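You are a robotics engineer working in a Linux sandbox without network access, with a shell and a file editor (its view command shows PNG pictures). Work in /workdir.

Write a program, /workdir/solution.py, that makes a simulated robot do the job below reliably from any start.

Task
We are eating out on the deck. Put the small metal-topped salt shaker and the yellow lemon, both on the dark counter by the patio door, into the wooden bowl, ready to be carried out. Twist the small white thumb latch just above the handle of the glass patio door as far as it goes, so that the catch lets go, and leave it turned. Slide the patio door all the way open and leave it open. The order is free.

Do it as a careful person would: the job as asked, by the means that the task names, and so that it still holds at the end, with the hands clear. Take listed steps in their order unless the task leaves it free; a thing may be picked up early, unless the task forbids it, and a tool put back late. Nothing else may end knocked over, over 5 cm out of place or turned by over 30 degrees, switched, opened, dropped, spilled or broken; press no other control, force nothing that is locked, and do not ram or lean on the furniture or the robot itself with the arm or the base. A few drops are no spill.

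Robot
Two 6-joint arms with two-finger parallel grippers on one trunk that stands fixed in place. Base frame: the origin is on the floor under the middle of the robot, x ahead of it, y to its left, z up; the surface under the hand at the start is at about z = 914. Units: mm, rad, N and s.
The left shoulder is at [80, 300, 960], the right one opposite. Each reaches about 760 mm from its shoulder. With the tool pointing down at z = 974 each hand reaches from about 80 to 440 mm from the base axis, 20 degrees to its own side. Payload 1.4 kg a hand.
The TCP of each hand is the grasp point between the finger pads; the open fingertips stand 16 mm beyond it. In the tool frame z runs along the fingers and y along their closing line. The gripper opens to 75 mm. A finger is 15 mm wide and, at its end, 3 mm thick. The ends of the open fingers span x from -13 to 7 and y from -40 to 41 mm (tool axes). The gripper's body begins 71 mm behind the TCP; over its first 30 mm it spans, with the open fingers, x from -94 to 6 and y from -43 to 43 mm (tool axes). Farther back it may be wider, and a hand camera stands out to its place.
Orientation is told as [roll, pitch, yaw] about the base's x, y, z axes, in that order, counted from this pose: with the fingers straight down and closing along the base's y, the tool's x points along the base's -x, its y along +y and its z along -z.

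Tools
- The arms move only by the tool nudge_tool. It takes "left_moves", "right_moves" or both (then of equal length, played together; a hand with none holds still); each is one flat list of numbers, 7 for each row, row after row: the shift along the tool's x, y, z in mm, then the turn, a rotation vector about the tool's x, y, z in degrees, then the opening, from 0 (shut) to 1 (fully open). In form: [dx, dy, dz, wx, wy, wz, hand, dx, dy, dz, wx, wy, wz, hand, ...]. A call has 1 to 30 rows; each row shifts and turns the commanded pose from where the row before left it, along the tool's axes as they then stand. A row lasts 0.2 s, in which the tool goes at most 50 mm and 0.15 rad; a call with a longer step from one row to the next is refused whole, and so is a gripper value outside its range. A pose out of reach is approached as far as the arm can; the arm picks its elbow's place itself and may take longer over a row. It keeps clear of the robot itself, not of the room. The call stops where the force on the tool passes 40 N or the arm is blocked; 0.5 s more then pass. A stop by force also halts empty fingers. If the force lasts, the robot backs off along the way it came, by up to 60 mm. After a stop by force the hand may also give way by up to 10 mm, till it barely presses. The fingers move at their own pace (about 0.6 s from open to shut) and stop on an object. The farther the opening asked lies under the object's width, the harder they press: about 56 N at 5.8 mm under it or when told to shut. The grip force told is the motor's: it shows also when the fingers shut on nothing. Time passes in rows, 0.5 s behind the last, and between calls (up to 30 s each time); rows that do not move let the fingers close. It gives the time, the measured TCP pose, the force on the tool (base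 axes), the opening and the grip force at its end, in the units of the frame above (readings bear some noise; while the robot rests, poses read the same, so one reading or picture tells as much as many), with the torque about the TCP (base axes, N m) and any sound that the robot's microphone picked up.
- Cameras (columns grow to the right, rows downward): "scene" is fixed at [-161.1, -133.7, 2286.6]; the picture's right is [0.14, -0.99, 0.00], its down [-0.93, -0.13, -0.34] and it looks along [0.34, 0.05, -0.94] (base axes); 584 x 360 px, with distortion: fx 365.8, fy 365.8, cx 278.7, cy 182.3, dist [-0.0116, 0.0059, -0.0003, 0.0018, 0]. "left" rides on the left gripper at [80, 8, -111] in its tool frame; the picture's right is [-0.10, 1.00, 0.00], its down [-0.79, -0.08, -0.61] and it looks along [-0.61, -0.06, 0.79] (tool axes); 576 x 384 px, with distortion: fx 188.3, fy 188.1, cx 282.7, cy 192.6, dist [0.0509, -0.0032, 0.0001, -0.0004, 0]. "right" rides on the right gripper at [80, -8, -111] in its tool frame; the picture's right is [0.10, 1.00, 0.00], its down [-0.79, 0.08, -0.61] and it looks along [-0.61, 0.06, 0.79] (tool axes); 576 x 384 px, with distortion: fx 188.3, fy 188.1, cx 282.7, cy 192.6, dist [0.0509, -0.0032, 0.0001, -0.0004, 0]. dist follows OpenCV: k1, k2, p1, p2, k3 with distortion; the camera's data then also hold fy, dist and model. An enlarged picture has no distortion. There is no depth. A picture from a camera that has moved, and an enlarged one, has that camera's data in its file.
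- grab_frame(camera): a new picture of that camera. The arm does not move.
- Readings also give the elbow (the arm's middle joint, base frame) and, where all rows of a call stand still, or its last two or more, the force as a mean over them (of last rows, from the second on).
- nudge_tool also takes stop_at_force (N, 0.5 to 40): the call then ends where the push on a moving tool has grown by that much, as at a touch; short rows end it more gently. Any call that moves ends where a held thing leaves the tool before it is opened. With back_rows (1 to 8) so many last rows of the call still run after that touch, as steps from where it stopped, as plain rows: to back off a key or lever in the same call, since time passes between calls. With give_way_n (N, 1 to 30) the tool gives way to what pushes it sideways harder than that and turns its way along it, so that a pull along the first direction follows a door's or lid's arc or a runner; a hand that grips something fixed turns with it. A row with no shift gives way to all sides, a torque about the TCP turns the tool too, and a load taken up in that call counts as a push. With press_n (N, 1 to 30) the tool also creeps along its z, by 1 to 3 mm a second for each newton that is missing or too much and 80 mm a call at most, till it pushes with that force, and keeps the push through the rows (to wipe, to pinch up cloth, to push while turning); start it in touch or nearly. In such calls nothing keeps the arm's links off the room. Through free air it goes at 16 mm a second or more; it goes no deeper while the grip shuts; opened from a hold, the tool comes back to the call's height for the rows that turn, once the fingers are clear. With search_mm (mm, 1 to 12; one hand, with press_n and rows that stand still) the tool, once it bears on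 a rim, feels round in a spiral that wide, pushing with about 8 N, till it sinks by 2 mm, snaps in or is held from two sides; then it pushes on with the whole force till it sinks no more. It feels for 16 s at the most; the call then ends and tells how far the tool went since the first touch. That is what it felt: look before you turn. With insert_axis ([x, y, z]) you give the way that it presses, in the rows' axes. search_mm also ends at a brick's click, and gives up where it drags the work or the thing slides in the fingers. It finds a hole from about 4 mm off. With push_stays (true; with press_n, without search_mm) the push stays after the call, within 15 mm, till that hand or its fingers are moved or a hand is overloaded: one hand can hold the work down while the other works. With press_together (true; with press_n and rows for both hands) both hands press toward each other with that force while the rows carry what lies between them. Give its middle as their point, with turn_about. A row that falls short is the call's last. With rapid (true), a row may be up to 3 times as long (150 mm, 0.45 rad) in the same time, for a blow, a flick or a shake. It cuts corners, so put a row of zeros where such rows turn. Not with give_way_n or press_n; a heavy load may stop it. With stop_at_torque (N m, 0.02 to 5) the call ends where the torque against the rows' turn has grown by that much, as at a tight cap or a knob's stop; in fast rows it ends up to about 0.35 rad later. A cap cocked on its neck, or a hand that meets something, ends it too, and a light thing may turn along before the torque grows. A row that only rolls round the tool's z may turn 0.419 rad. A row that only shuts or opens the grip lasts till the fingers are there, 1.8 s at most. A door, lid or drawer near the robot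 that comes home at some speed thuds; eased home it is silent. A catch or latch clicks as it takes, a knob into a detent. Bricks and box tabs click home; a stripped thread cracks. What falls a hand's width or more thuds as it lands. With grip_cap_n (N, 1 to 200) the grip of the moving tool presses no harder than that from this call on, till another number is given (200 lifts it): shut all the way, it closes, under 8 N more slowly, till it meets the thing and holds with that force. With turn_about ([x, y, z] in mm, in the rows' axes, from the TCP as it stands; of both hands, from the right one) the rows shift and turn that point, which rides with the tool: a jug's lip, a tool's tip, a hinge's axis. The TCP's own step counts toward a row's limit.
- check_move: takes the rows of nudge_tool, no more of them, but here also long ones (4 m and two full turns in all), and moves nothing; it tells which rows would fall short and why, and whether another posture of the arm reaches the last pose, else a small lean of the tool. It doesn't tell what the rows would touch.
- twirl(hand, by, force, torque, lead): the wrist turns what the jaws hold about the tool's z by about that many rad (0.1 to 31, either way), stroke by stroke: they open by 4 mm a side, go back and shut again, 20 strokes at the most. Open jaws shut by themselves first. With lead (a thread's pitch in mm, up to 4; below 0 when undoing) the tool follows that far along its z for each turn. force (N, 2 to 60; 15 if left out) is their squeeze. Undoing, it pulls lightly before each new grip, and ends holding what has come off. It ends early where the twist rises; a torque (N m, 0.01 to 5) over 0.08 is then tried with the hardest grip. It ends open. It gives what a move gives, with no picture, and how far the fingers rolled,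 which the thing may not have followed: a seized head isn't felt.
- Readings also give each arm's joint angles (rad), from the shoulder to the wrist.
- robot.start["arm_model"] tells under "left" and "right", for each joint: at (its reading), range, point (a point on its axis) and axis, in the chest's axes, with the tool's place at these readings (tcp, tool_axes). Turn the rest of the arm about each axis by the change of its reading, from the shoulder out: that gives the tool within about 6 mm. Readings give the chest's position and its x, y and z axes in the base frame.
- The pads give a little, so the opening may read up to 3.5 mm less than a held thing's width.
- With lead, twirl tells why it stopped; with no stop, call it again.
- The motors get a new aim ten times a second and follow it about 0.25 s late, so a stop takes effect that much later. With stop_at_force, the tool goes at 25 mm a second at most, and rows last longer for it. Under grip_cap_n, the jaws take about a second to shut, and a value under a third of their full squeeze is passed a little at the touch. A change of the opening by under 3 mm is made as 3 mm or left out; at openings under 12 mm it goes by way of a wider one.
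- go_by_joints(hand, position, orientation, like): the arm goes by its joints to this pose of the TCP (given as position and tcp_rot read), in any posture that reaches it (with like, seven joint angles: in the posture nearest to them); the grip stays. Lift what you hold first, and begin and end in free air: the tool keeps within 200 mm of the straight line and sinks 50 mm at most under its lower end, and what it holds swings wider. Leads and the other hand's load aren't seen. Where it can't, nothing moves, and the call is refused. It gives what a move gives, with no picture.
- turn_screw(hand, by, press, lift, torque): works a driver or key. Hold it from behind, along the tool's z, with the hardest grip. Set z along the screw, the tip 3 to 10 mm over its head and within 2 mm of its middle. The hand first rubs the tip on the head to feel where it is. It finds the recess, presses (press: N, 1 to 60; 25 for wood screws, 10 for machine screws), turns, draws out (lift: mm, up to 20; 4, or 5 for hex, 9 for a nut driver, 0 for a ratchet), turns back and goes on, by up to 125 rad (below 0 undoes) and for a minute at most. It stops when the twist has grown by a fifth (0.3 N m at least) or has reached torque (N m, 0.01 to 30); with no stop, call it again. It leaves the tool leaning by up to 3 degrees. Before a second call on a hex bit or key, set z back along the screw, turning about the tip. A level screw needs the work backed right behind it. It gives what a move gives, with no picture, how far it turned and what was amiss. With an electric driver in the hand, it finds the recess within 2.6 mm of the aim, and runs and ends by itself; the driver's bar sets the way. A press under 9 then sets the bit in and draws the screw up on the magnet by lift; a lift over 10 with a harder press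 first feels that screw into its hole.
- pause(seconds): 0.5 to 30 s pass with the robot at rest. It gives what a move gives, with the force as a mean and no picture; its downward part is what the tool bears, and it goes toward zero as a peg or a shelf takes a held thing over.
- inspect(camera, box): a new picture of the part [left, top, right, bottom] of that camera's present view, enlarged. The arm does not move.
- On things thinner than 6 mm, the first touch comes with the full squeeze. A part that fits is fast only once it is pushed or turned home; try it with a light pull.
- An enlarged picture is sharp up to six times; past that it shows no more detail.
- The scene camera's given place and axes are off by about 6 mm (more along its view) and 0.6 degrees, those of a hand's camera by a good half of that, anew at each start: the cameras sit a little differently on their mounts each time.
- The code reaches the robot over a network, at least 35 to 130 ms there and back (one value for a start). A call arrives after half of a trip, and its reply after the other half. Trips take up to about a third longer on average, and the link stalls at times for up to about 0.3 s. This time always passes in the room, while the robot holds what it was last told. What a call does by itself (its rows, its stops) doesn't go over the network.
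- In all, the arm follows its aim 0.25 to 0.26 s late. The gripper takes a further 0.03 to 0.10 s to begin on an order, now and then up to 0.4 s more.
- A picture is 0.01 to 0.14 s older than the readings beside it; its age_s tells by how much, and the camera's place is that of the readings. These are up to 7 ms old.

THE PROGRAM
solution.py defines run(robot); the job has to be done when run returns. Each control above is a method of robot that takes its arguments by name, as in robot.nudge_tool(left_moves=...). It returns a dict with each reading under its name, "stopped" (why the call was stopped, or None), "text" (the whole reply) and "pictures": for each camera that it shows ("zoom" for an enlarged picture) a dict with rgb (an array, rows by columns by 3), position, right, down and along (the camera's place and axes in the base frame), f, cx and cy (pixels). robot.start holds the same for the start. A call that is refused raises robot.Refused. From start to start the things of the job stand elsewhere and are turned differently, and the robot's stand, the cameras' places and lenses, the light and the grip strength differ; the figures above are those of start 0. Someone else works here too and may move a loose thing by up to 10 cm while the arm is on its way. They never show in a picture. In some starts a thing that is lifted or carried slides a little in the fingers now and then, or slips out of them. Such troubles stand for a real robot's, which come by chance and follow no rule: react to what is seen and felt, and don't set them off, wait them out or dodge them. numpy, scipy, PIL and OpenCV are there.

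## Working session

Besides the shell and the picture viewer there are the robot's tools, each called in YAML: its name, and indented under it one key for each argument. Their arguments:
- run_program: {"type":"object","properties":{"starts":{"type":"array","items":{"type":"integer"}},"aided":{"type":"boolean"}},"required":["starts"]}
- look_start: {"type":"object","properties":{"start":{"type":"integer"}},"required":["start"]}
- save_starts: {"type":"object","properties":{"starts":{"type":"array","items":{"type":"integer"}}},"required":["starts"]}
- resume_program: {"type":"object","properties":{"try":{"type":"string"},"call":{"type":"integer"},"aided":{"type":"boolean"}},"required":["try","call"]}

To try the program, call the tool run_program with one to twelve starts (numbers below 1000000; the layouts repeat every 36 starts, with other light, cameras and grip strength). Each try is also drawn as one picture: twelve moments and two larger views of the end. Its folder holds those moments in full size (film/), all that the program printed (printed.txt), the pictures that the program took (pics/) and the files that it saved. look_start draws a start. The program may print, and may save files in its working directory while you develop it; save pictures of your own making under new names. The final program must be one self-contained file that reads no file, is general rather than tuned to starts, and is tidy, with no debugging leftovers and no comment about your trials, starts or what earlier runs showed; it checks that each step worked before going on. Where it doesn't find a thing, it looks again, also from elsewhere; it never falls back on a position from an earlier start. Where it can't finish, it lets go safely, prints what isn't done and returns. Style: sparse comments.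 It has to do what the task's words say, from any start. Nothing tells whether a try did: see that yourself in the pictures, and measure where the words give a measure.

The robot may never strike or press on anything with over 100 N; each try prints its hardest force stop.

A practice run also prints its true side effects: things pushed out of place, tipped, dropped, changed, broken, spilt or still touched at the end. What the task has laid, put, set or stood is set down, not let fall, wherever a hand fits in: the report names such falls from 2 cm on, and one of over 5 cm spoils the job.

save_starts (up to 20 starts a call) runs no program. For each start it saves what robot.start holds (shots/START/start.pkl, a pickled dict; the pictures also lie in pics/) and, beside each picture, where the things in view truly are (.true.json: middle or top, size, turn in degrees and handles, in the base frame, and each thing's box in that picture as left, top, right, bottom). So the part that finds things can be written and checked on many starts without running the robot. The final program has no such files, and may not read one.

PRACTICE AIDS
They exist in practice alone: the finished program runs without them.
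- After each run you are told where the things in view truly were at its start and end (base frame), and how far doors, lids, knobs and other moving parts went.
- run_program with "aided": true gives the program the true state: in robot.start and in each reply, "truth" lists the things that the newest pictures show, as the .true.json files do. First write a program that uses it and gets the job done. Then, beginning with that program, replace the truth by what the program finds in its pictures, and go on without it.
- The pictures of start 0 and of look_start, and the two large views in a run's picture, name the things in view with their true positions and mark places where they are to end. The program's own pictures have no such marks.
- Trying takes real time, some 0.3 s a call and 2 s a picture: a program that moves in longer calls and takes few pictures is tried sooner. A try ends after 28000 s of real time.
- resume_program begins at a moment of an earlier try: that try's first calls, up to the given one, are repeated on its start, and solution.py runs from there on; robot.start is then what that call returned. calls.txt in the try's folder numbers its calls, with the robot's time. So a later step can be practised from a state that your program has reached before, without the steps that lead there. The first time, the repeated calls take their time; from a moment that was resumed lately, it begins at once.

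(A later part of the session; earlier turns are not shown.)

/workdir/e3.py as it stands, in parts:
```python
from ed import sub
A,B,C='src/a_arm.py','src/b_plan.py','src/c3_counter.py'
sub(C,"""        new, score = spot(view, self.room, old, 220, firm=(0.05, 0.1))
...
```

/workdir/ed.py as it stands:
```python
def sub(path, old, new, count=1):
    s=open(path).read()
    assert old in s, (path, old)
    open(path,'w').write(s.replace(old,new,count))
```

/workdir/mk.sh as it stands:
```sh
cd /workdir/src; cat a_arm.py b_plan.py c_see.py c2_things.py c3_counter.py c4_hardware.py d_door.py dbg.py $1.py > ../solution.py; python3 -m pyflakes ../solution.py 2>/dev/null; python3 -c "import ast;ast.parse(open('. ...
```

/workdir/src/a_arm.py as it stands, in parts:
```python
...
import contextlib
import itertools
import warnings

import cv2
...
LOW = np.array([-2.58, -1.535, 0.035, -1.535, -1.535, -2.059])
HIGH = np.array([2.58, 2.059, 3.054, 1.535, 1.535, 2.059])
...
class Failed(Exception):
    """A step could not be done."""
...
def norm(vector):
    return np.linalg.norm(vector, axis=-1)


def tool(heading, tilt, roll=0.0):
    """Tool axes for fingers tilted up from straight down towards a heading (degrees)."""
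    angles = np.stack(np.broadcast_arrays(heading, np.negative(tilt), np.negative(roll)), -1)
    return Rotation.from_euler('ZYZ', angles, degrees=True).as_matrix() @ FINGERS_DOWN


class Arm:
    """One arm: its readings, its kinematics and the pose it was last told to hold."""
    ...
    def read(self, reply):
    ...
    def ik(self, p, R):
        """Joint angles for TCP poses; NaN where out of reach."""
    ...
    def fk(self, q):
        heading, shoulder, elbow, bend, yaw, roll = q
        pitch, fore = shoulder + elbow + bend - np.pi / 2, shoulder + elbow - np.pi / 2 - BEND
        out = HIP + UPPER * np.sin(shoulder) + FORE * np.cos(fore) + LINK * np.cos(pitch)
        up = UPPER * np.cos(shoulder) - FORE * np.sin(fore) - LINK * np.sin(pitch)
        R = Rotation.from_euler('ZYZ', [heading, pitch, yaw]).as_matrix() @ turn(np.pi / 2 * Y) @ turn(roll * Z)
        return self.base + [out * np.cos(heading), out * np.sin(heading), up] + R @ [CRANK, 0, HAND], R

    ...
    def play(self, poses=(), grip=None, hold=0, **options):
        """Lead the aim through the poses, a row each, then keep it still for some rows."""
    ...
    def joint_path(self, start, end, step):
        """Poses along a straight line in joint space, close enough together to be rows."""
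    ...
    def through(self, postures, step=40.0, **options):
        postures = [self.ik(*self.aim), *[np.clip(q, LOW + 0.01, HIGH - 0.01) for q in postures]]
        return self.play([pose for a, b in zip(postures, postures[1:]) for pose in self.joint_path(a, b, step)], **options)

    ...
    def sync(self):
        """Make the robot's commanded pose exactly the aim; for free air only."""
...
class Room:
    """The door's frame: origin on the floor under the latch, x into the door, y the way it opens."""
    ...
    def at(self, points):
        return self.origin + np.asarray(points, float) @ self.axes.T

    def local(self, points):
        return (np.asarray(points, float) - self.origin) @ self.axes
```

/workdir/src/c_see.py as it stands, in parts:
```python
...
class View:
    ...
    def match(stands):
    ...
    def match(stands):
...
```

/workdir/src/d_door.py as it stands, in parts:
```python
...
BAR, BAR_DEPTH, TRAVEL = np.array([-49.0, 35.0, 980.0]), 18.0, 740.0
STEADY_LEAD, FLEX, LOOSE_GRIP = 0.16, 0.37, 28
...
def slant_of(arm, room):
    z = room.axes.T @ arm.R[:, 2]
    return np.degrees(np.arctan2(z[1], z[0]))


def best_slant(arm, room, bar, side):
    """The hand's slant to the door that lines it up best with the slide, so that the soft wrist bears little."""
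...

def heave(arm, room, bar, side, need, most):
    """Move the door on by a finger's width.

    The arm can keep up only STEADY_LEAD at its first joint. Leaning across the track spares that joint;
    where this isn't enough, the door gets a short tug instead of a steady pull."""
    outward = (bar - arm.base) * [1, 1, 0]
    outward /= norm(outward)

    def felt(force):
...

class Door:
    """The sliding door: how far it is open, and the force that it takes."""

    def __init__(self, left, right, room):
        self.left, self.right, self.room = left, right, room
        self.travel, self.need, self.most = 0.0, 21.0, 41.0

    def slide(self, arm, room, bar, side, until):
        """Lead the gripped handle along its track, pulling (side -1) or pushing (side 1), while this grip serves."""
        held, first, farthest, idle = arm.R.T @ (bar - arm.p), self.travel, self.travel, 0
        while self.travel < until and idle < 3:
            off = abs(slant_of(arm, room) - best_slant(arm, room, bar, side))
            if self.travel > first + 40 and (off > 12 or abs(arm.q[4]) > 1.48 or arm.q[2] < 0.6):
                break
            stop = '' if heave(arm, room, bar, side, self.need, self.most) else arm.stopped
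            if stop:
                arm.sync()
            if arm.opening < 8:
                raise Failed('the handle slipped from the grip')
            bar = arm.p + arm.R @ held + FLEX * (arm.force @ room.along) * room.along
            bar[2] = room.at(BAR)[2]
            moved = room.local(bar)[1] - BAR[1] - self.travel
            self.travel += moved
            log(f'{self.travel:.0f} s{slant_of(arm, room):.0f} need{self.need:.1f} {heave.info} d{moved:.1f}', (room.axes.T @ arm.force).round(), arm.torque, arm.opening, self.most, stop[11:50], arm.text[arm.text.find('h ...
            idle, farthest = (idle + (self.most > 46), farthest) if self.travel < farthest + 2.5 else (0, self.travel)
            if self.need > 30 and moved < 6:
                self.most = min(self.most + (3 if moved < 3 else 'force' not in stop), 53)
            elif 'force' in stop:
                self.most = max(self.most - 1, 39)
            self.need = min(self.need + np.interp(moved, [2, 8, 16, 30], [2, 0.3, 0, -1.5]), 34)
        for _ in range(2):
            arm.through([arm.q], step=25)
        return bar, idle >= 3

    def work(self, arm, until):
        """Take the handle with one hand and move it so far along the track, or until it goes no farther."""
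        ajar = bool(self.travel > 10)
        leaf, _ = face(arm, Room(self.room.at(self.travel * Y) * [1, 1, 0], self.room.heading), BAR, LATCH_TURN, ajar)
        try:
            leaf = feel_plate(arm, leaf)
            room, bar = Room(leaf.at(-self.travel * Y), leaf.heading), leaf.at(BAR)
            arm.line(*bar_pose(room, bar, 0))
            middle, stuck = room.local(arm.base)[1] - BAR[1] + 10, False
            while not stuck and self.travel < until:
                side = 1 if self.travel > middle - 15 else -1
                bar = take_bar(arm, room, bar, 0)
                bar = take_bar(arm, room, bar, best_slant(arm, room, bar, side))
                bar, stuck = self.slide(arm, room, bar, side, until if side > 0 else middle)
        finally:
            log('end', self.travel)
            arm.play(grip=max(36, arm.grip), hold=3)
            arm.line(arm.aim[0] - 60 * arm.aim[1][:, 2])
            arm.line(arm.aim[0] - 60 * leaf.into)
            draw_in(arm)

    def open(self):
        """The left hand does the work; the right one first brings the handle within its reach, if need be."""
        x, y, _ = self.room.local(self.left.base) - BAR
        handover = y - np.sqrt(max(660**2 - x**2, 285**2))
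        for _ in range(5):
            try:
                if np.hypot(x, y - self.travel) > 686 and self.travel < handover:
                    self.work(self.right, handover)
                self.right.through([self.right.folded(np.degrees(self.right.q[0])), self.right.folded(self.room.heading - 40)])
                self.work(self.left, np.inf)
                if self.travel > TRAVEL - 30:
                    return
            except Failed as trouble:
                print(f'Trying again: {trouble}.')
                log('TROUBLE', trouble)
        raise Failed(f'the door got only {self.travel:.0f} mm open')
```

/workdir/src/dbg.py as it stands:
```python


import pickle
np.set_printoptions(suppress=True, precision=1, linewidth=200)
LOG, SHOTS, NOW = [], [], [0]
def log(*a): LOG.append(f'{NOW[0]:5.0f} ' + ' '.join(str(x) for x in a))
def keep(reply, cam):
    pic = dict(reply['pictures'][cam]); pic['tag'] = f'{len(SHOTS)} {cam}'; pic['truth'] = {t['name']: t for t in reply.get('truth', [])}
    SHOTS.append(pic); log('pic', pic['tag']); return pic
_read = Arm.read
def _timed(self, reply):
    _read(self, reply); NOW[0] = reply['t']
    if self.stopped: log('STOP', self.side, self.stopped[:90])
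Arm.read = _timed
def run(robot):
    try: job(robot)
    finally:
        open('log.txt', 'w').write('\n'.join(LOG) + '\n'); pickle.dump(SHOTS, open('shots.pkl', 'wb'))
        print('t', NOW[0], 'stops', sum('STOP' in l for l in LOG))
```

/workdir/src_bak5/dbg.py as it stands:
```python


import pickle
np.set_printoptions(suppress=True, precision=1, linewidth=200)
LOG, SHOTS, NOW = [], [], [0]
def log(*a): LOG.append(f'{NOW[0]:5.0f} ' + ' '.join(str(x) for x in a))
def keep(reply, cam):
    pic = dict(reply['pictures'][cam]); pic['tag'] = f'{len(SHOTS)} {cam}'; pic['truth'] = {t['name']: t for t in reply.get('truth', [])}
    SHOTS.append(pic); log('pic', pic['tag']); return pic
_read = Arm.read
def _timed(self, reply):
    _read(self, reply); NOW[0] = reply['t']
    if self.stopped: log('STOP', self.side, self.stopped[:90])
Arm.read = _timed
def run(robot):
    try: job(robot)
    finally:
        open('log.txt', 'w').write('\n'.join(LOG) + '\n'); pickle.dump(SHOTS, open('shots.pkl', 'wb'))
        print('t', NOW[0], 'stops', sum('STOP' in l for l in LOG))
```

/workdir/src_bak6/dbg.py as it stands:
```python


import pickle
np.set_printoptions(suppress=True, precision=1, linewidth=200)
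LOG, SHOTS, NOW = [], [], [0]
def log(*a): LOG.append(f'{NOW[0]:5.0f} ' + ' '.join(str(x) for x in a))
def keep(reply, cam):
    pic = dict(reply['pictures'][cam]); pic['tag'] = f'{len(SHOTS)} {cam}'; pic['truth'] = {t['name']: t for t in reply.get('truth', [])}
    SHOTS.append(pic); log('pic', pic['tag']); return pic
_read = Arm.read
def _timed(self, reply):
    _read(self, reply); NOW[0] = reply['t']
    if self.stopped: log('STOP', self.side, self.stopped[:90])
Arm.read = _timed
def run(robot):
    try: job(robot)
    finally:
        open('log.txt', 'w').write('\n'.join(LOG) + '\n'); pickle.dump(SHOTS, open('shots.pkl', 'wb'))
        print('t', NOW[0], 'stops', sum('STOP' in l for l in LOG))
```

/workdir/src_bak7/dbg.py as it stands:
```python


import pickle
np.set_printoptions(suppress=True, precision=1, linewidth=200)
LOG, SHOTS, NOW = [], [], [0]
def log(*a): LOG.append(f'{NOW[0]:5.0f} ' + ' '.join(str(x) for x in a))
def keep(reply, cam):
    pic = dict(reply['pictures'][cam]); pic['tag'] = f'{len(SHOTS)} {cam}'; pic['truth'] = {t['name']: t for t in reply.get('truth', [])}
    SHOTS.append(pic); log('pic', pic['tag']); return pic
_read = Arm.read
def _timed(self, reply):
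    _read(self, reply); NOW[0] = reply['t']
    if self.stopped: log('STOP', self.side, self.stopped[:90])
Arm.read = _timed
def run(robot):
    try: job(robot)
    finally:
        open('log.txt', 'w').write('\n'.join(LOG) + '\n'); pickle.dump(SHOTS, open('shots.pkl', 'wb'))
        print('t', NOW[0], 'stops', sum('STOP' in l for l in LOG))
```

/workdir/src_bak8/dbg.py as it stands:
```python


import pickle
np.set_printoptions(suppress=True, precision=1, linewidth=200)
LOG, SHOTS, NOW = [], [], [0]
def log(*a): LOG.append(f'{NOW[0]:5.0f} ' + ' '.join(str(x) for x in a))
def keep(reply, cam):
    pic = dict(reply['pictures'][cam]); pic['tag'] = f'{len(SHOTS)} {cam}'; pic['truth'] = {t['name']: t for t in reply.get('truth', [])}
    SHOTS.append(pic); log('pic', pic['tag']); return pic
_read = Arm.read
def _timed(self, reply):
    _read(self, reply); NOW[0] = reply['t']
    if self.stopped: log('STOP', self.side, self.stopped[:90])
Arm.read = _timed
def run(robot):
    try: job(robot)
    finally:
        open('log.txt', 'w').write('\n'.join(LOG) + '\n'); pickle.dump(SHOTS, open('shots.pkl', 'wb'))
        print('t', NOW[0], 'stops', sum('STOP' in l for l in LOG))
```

View /workdir/runs/057_start1010/film.png

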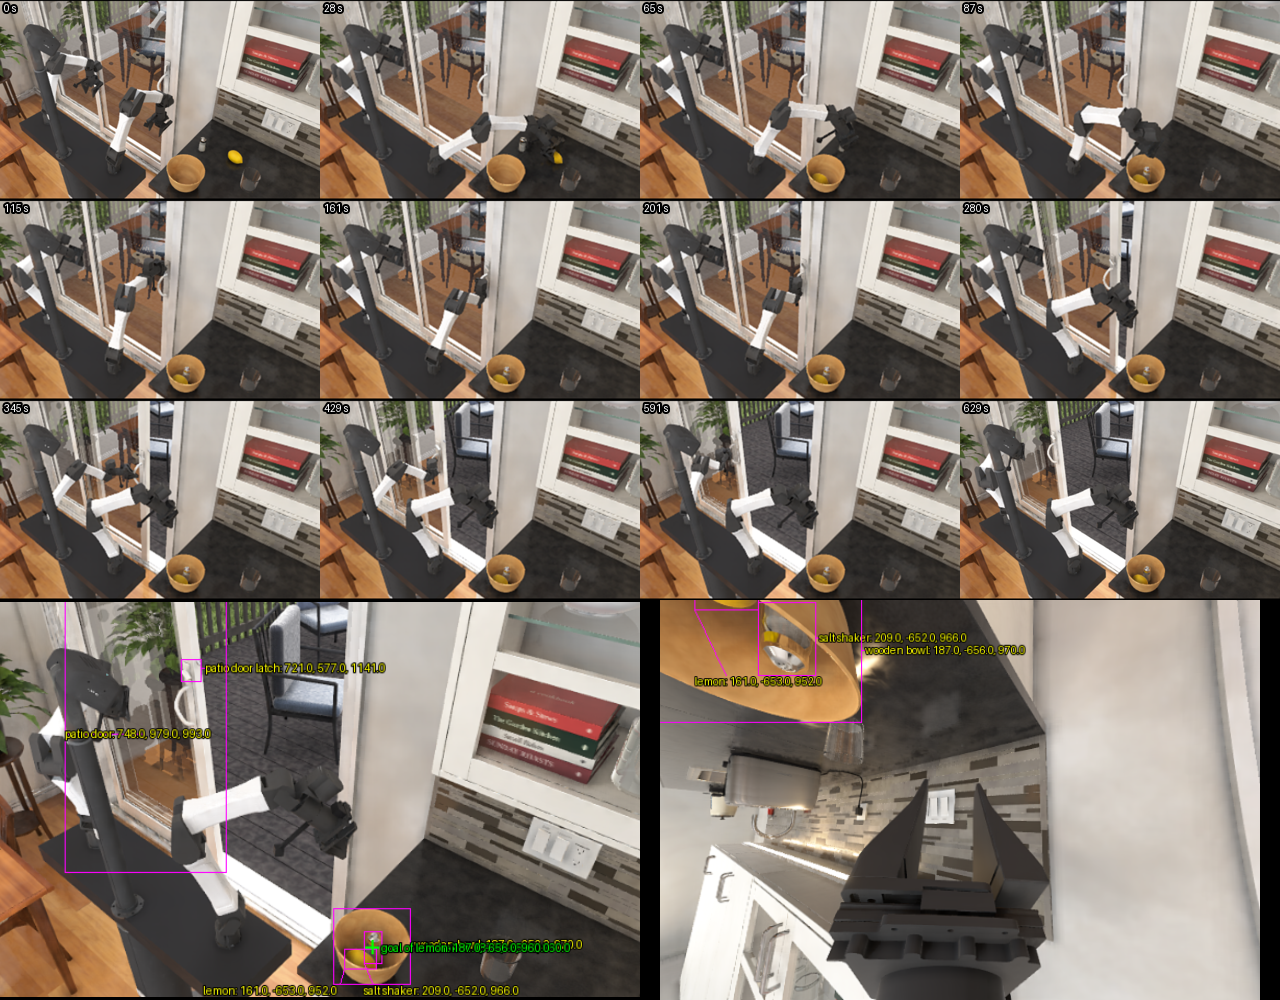

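```bash
cd /workdir && cat > src/x20.py <<'EOF'


def job(robot):
    arm = Arm(robot, 'left')
    bar = arm.p - BAR_DEPTH * arm.R[:, 2]
    room = arm.room = Room([bar[0] + 49, bar[1] - 35 - 723, bar[2] - 980], -0.04)
    arm.grip = 0
    arm.sync()
    def posture(force):
        p = arm.p + FLEX * (force + arm.force) @ room.along * room.along
        q = arm.ik(np.r_[p[:2], room.at(BAR)[2]], tool(room.heading + slant_of(arm, room), 90))
        return np.clip((q if np.isfinite(q).all() else arm.q) + give @ force, LOW + 0.01, HIGH - 0.01)
    log('q', arm.q.round(2).tolist(), slant_of(arm, room))
    for across in (0.15, 0.15, 0, -0.15, -0.3, 0.15):
        give = arm.give(arm.q, bar); way = room.along + across * room.into
        f = way * min(34, 0.15 / (give[0] @ way)); steady = posture(f); q0 = arm.q
        rows = arm.joint_path(arm.ik(*arm.aim), steady, 25)
        arm.play(rows + [arm.fk(steady)] * 3, rapid=True)
        log('across', across, 'f', f, 'rows', len(rows), 'read', arm.force, arm.torque, 'lead', (steady - arm.q).round(2).tolist(), 'moved', (arm.q - q0).round(3).tolist(), (arm.stopped or '')[:60])
        if arm.stopped: arm.sync()
        else:
            for _ in range(2): arm.through([arm.q], step=25)
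        log('   rest', arm.force, room.local(arm.p), slant_of(arm, room))
    print('\n'.join(LOG))
EOF
sh mk.sh x20
```

```text
(no output)
```

resume_program:
  try: "057_start1010"
  call: 385

```text
start 1010: the program ran to its end; ended at 637 s after 19 calls; force stops 25, the hardest at 40 N; side effects: patio door is still touched; picture: runs/058_start1010/film.png
truly, at the start (base frame, mm): salt shaker middle [431.0, -607.0, 958.0], turned -53.0 degrees; wooden bowl middle [187.0, -656.0, 970.0], turned 88.0 degrees; lemon middle [476.0, -781.0, 942.0], turned 85.0 degrees; patio door latch middle [721.0, -152.0, 1132.0], turned to -0.0 degrees (shut 0.0, open 50.0); patio door middle [748.0, 247.0, 993.0], slid to 0.0 (shut 0.0, open 740.0)
truly, at the end (base frame, mm): salt shaker middle [209.0, -652.0, 966.0], turned -24.0 degrees; wooden bowl middle [187.0, -656.0, 970.0], turned 88.0 degrees; lemon middle [161.0, -653.0, 952.0], turned 107.0 degrees; patio door latch middle [721.0, 570.0, 1141.0], turned to 49.9 degrees (shut 0.0, open 50.0); patio door middle [748.0, 972.0, 993.0], slid to 725.0 (shut 0.0, open 740.0)
truly, parts that move: patio door latch turns from 0 (shut) to 50 (open) degrees: -0 at the start, -0 to 50 on the way, 49.9 at the end; patio door slides from 0 (shut) to 740 (open) mm: 0 at the start, 0 to 725 on the way, 725 at the end; top counter drawer slides from 0 (shut) to 400 (open) mm: 0 at the start, 0 to 0 on the way, 0 at the end; fan wall switch turns from -6 (shut) to 6 (open) degrees: 6 at the start, 6 to 6 on the way, 6 at the end; counter light switch turns from -6 (shut) to 6 (open) degrees: 6 at the start, 6 to 6 on the way, 6 at the end
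  606 q [0.4, 1.06, 1.1, -0.59, 0.28, 0.03] 39.521369072796944
  608 across 0.15 f [ 3.1 20.6  0. ] rows 7 read [-15.1 -27.2  -0.3] [ 0.5 -0.3  0.3] lead [0.15, 0.01, -0.04, -0.04, 0.17, 0.03] moved [0.012, 0.003, -0.002, -0.004, 0.016, 0.005] 
  611    rest [-2.8 -0.7  0.4] [-35.7 770.2 979.2] 39.635989164103655
  613 across 0.15 f [ 3.1 20.6  0. ] rows 7 read [-15.1 -26.9   0.1] [ 0.5 -0.3  0.3] lead [0.15, 0.01, -0.04, -0.04, 0.18, 0.02] moved [0.012, 0.0, 0.002, -0.007, 0.014, 0.006] 
  616    rest [-9.9 -4.1  0.6] [-35.4 770.3 979.1] 39.69284700684013
  618 across 0 f [ 0.  19.1  0. ] rows 6 read [-11.1 -25.1   0.6] [ 0.5 -0.1  0.4] lead [0.15, 0.01, -0.03, -0.02, 0.19, 0.03] moved [0.012, -0.002, 0.007, -0.007, 0.016, 0.006] 
  621    rest [-1.   0.1 -0.5] [-35.9 771.  979.4] 39.634859642075654
  624 across -0.15 f [-2.6 17.7  0. ] rows 7 read [ -8.7 -23.3   0.3] [ 0.5 -0.2  0.4] lead [0.15, 0.01, -0.03, -0.01, 0.2, 0.03] moved [0.01, -0.002, 0.005, -0.007, 0.016, 0.004] 
  626    rest [-0.4 -0.4  0.3] [-35.8 771.1 979.4] 39.748817966884914
  629 across -0.3 f [-5.  16.6  0. ] rows 7 read [ -5.  -22.2   0.3] [ 0.5 -0.2  0.3] lead [0.15, 0.01, -0.03, 0.0, 0.21, 0.03] moved [0.01, -0.004, 0.005, -0.007, 0.017, 0.004] 
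  632    rest [ 0.1 -0.4  0.3] [-36.  770.7 979.5] 39.74896923328739
  634 across 0.15 f [ 3.1 20.6  0. ] rows 7 read [-15.  -27.    0.3] [ 0.6 -0.2  0.3] lead [0.15, 0.01, -0.04, -0.04, 0.18, 0.02] moved [0.01, 0.0, 0.0, -0.006, 0.014, 0.004] 
  637    rest [-5.4 -1.6  0.3] [-35.3 770.7 979.1] 39.634014161084586
t 636.7 stops 0
```

```bash
cd /workdir && python3 - <<'EOF'
s=open('src/x20.py').read()
i=s.index("    for across in")
s=s[:i]+'''    for across, peak, hold, step in [(0.15, 30, 2, 25), (0.15, 30, 2, 25), (0.15, 30, 2, 25), (0.15, 30, 2, 25), (0.15, 30, 2, 25), (0.15, 30, 2, 25), (0.15, 44, 2, 25), (0.15, 44, 2, 25), (0.15, 44, 2, 25), (0.15, 44, 2, 25), (-0.1, 40, 2, 25), (-0.1, 40, 2, 25), (-0.1, 40, 2, 25)]:
        give = arm.give(arm.q, bar); way = room.along + across * room.into
        f = way * min(34, 0.15 / (give[0] @ way)); steady = posture(f); q0 = arm.q; tug = posture(peak * way); f0 = arm.force; p0 = arm.p
        ramp = arm.joint_path(arm.ik(*arm.aim), steady, step); up = arm.joint_path(steady, tug, 140)
        lead = (steady - arm.q).round(2).tolist()
        arm.play(ramp + [arm.fk(steady)] * hold + up + [arm.fk(tug)] * 2 + arm.joint_path(tug, steady, 140), rapid=True)
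        stop = arm.stopped or ''
        if stop: arm.sync()
        log('across', across, peak, 'f0', f0, 'rows', len(ramp), len(up), 'lead', lead, stop[11:75], 'moved', arm.p - p0)
        bar = arm.p - BAR_DEPTH * arm.R[:, 2]
    print('\\n'.join(l for l in LOG if 'STOP' not in l))
'''
open('src/x20.py','w').write(s)
EOF
sh mk.sh x20
```

```text
(no output)
```

resume_program:
  try: "057_start1010"
  call: 385

```text
start 1010: the program ran to its end; ended at 647 s after 27 calls; force stops 13, the hardest at 70 N; side effects: patio door is still touched; picture: runs/059_start1010/film.png
truly, at the start (base frame, mm): salt shaker middle [431.0, -607.0, 958.0], turned -53.0 degrees; wooden bowl middle [187.0, -656.0, 970.0], turned 88.0 degrees; lemon middle [476.0, -781.0, 942.0], turned 85.0 degrees; patio door latch middle [721.0, -152.0, 1132.0], turned to -0.0 degrees (shut 0.0, open 50.0); patio door middle [748.0, 247.0, 993.0], slid to 0.0 (shut 0.0, open 740.0)
truly, at the end (base frame, mm): salt shaker middle [209.0, -652.0, 966.0], turned -24.0 degrees; wooden bowl middle [187.0, -656.0, 970.0], turned 88.0 degrees; lemon middle [161.0, -653.0, 952.0], turned 107.0 degrees; patio door latch middle [721.0, 585.0, 1141.0], turned to 49.9 degrees (shut 0.0, open 50.0); patio door middle [748.0, 987.0, 993.0], slid to 740.0 (shut 0.0, open 740.0)
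truly, parts that move: patio door latch turns from 0 (shut) to 50 (open) degrees: -0 at the start, -0 to 49.9 on the way, 49.9 at the end; patio door slides from 0 (shut) to 740 (open) mm: 0 at the start, 0 to 740 on the way, 740 at the end
  606 q [0.4, 1.06, 1.1, -0.59, 0.28, 0.03] 39.521369072796944
  609 across 0.15 30 f0 [2.8 1.9 0.3] rows 7 1 lead [0.17, 0.01, -0.04, -0.04, 0.19, 0.03] row 12 (left hand): the force on the tool passed its limit at 40 moved [ 0.2  4.9 -0.3]
  613 across 0.15 30 f0 [-2.7 -1.7  0.5] rows 7 1 lead [0.16, 0.01, -0.04, -0.03, 0.2, 0.03] row 11 (left hand): the force on the tool passed its limit at 40 moved [0.2 3.3 0.1]
  616 across 0.15 30 f0 [3.7 1.5 0.7] rows 7 1 lead [0.16, 0.01, -0.06, -0.01, 0.2, 0.04] row 8 (left hand): the force on the tool passed its limit at 40  moved [0.2 0.  0.1]
  619 across 0.15 30 f0 [2.  0.2 0.1] rows 7 1 lead [0.16, 0.01, -0.05, -0.02, 0.2, 0.04] row 11 (left hand): the force on the tool passed its limit at 40 moved [0.4 4.8 0.4]
  622 across 0.15 30 f0 [ 4.9  2.4 -0.5] rows 7 1 lead [0.17, 0.02, -0.06, -0.01, 0.21, 0.05] row 7 (left hand): the force on the tool passed its limit at 40  moved [ 0.  -0.1 -0.4]
  625 across 0.15 30 f0 [-0.4  1.3  1.4] rows 7 1 lead [0.16, 0.01, -0.06, -0.01, 0.21, 0.05] row 8 (left hand): the force on the tool passed its limit at 40  moved [ 0.1  0.2 -0.3]
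  628 across 0.15 44 f0 [0.8 0.7 2.3] rows 7 2 lead [0.17, 0.01, -0.06, -0.01, 0.21, 0.05] row 9 (left hand): the force on the tool passed its limit at 40  moved [ 0.4 -0.2  0.1]
  631 across 0.15 44 f0 [ 0.5 -0.5  1.3] rows 7 2 lead [0.16, 0.01, -0.06, -0.01, 0.22, 0.05] row 9 (left hand): the force on the tool passed its limit at 40  moved [0.1 0.1 0.1]
  634 across 0.15 44 f0 [ 0.  -1.1  0.4] rows 7 2 lead [0.16, 0.01, -0.06, -0.0, 0.22, 0.05] row 8 (left hand): the force on the tool passed its limit at 40  moved [ 0.3 -0.1 -0.1]
  637 across 0.15 44 f0 [ 1.1 -0.2  0.3] rows 7 2 lead [0.16, 0.01, -0.06, -0.0, 0.22, 0.05] row 8 (left hand): the force on the tool passed its limit at 40  moved [ 0.1 -0.1  0.4]
  640 across -0.1 40 f0 [1.  0.2 0.9] rows 7 2 lead [0.16, 0.01, -0.05, 0.02, 0.23, 0.06] row 9 (left hand): the force on the tool passed its limit at 40  moved [ 0.1 -0.3 -0.2]
  644 across -0.1 40 f0 [ 1.2 -0.1 -0.3] rows 7 2 lead [0.16, 0.01, -0.05, 0.02, 0.24, 0.06] row 11 (left hand): the force on the tool passed its limit at 70 moved [-0.3 -0.1  0.5]
  647 across -0.1 40 f0 [12.6  7.5  1. ] rows 7 2 lead [0.17, 0.02, -0.07, 0.04, 0.23, 0.06] row 8 (left hand): the force on the tool passed its limit at 40  moved [ 0.4  0.6 -0.1]
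t 646.9 stops 13
```

```bash
cd /workdir && python3 - <<'EOF'
from ed import sub
s=open('src/d_door.py').read()
i,j=s.index('def heave('),s.index('    def work(self')
s=s[:i]+'''class Door:
    """The sliding door: how far it is open, the force that it needs, and the most that a stroke may be felt to take."""

    def __init__(self, left, right, room):
        self.left, self.right, self.room = left, right, room
        self.travel, self.need, self.most, self.preload = 0.0, 21.0, 41.0, 1.0

    def heave(self, arm, room, bar, side):
        """Move the door on by a finger's width; tells whether the stroke got as far as its full force.

        The arm can keep up only STEADY_LEAD at its first joint. Leaning across the track spares that joint;
        where this isn't enough, the door gets a preload and a short tug instead of a steady pull."""
        def felt(force):
            return np.hypot(0.92 * abs(force @ outward) + 10, 0.92 * np.cross(outward, force)[2] + 1.5)

        def posture(force):
            p = arm.p + FLEX * (force + arm.force) @ room.along * room.along
            q = arm.ik(np.r_[p[:2], room.at(BAR)[2]], tool(room.heading + slant_of(arm, room), 90))
            return np.clip((q if np.isfinite(q).all() else arm.q) + give @ force, LOW + 0.01, HIGH - 0.01)

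        outward, give = (bar - arm.base) * [1, 1, 0] / norm((bar - arm.base)[:2]), arm.give(arm.q, bar)
        ways = [room.along + side * across * room.into for across in np.arange(0.15, 0.66, 0.05)]
        for force in (self.need + 2.5) * np.array(ways):
            if self.most < 46 and give[0] @ force < STEADY_LEAD + 0.01 and felt(force) < self.most - 1.5:
                self.info = f'glide k{abs(force @ room.into) / (self.need + 2.5):.2f}'
                arm.through([posture(force)], step=22, hold=2)
                return True
        way = ways[0]
        steady = posture(way * self.preload * min(self.need, (STEADY_LEAD - 0.01) / (give[0] @ way)))
        peak = max(pull for pull in np.arange(20, min(self.need + 12, max(39, self.most - 8)), 0.5) if felt(pull * way) < self.most)
        tug = posture(peak * way)
        ramp = arm.joint_path(arm.ik(*arm.aim), steady, 25) + [arm.fk(steady)] * 2
        self.info = f'tug {peak:.1f}'
        arm.play(ramp + arm.joint_path(steady, tug, 140) + [arm.fk(tug)] * 2 + arm.joint_path(tug, steady, 140), rapid=True)
        row = re.search(r'row (\\d+)', arm.stopped or '')
        early = row and int(row[1]) <= len(ramp) and self.preload > 0.4
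        log('   ramp', len(ramp), 'preload', round(self.preload, 2), 'EARLY' if early else '')
        self.preload = min(self.preload * (0.8 if early else 1.02), 1)
        return not early

    def slide(self, arm, room, bar, side, until):
        """Lead the gripped handle along its track, pulling (side -1) or pushing (side 1), while this grip serves."""
        held, first, farthest, idle = arm.R.T @ (bar - arm.p), self.travel, self.travel, 0
        while self.travel < until and idle < 3:
            off = abs(slant_of(arm, room) - best_slant(arm, room, bar, side))
            if self.travel > first + 40 and (off > 12 or abs(arm.q[4]) > 1.48 or arm.q[2] < 0.6):
                break
            whole, stop = self.heave(arm, room, bar, side), arm.stopped or ''
            if stop:
                arm.sync()
            if arm.opening < 8:
                raise Failed('the handle slipped from the grip')
            bar = arm.p + arm.R @ held + FLEX * (arm.force @ room.along) * room.along
            bar[2] = room.at(BAR)[2]
            moved = room.local(bar)[1] - BAR[1] - self.travel
            self.travel += moved
            log(f'{self.travel:.0f} s{slant_of(arm, room):.0f} need{self.need:.1f} {self.info} d{moved:.1f}', (room.axes.T @ arm.force).round(), arm.torque, arm.opening, self.most, stop[11:50], arm.text[arm.text.find('heard'):][:20] if 'heard' in arm.text else '')
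            if whole:
                idle, farthest = (idle + (self.most > 42), farthest) if self.travel < farthest + 2.5 else (0, self.travel)
                self.adapt(moved, 'force' in stop)
        for _ in range(2):
            arm.through([arm.q], step=25)
        return bar, idle >= 3

    def adapt(self, moved, too_hard):
        """Set the next stroke's force by what the last one did."""
        if self.need > 30 and moved < 6:
            self.most = min(self.most + (2 if moved < 3 else not too_hard), 49 if self.travel > TRAVEL - 30 else 54)
        elif too_hard:
            self.most = max(self.most - 1, 39)
        self.need = min(self.need + np.interp(moved, [2, 8, 16, 30], [2, 0.3, 0, -1.5]), 34)

'''+s[j:]
open('src/d_door.py','w').write(s)
sub('src/a_arm.py',"import itertools\n","import itertools\nimport re\n")
EOF
cat > t39.py <<'EOF'
import re,glob,sys,collections
# how often strokes gain nothing with an early stop, by travel
for f in sorted(glob.glob(f'runs/{sys.argv[1]}*/log.txt')):
    L=open(f).read().split('\n'); out=[]
    for l in L:
        m=re.match(r'\s*(\d+) (-?\d+) s(-?\d+) need([\d.]+) (\w+) (\S+) d(-?[\d.]+).*row (\d+).*?: the (\w+)',l)
        if m and float(m[7])<2.5: out.append(f'{m[2]}:{m[5][0]}{m[8]}{m[9][0]}')
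    print(f.split('/')[1][4:],' '.join(out), '| EARLY',sum('EARLY' in l for l in L), [l.split('end')[1][:7] for l in L if ' end ' in l])
EOF
python3 t39.py 057; sh mk.sh e_main
```

```text
start1010 7:g3a 86:t11a 728:t9f 728:t9f 728:t8f 728:t9f 728:t7f 736:t9f 736:t9f 736:t9f | EARLY 0 [' 131.11', ' 735.87']
start1022 4:g3a 745:t11f 744:t11f 744:t11f 744:t10f 744:t11f | EARLY 0 [' 130.50', ' 744.33']
start1034 747:t9f 748:t9f 748:t9f 748:t9f 749:t9f | EARLY 0 [' 748.51']
start1044 743:t10f 742:t9f 742:t9f 743:t9f 742:t9f 743:t9f | EARLY 0 [' 743.14']
start1062 749:t11a 748:t11a 749:t11f 749:t11f | EARLY 0 [' 748.81']
start1068 747:t11f 748:t11f 748:t11f 749:t11f 749:t11f 750:t10f 748:t11f | EARLY 0 [' 747.96']
start160 726:t11a 743:t11f 743:t11f 742:t8f | EARLY 0 [' 742.19']
start169 52:t8f 92:t8f 103:t8f 104:t8f 113:t8f 705:t8f 705:t8f 735:t7f 735:t8f 740:t9f 740:t8f 740:t8f | EARLY 0 [' 125.97', ' 739.57']
start170 742:t8f 743:t7f 743:t9f 743:t7f 743:t10f | EARLY 0 [' 743.16']
start172 738:t10f 739:t9f 739:t9f 739:t9f 740:t9f | EARLY 0 [' 739.50']
start173 723:t7f 721:t8f 725:t7f 734:t7f 735:t7f 750:t9f 750:t7f 751:t8f 753:t7f 752:t7f 754:t10f 752:t7f | EARLY 0 [' 751.56']
start185 736:t11f 737:t11f 738:t11f 738:t11f | EARLY 0 [' 738.03']
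```

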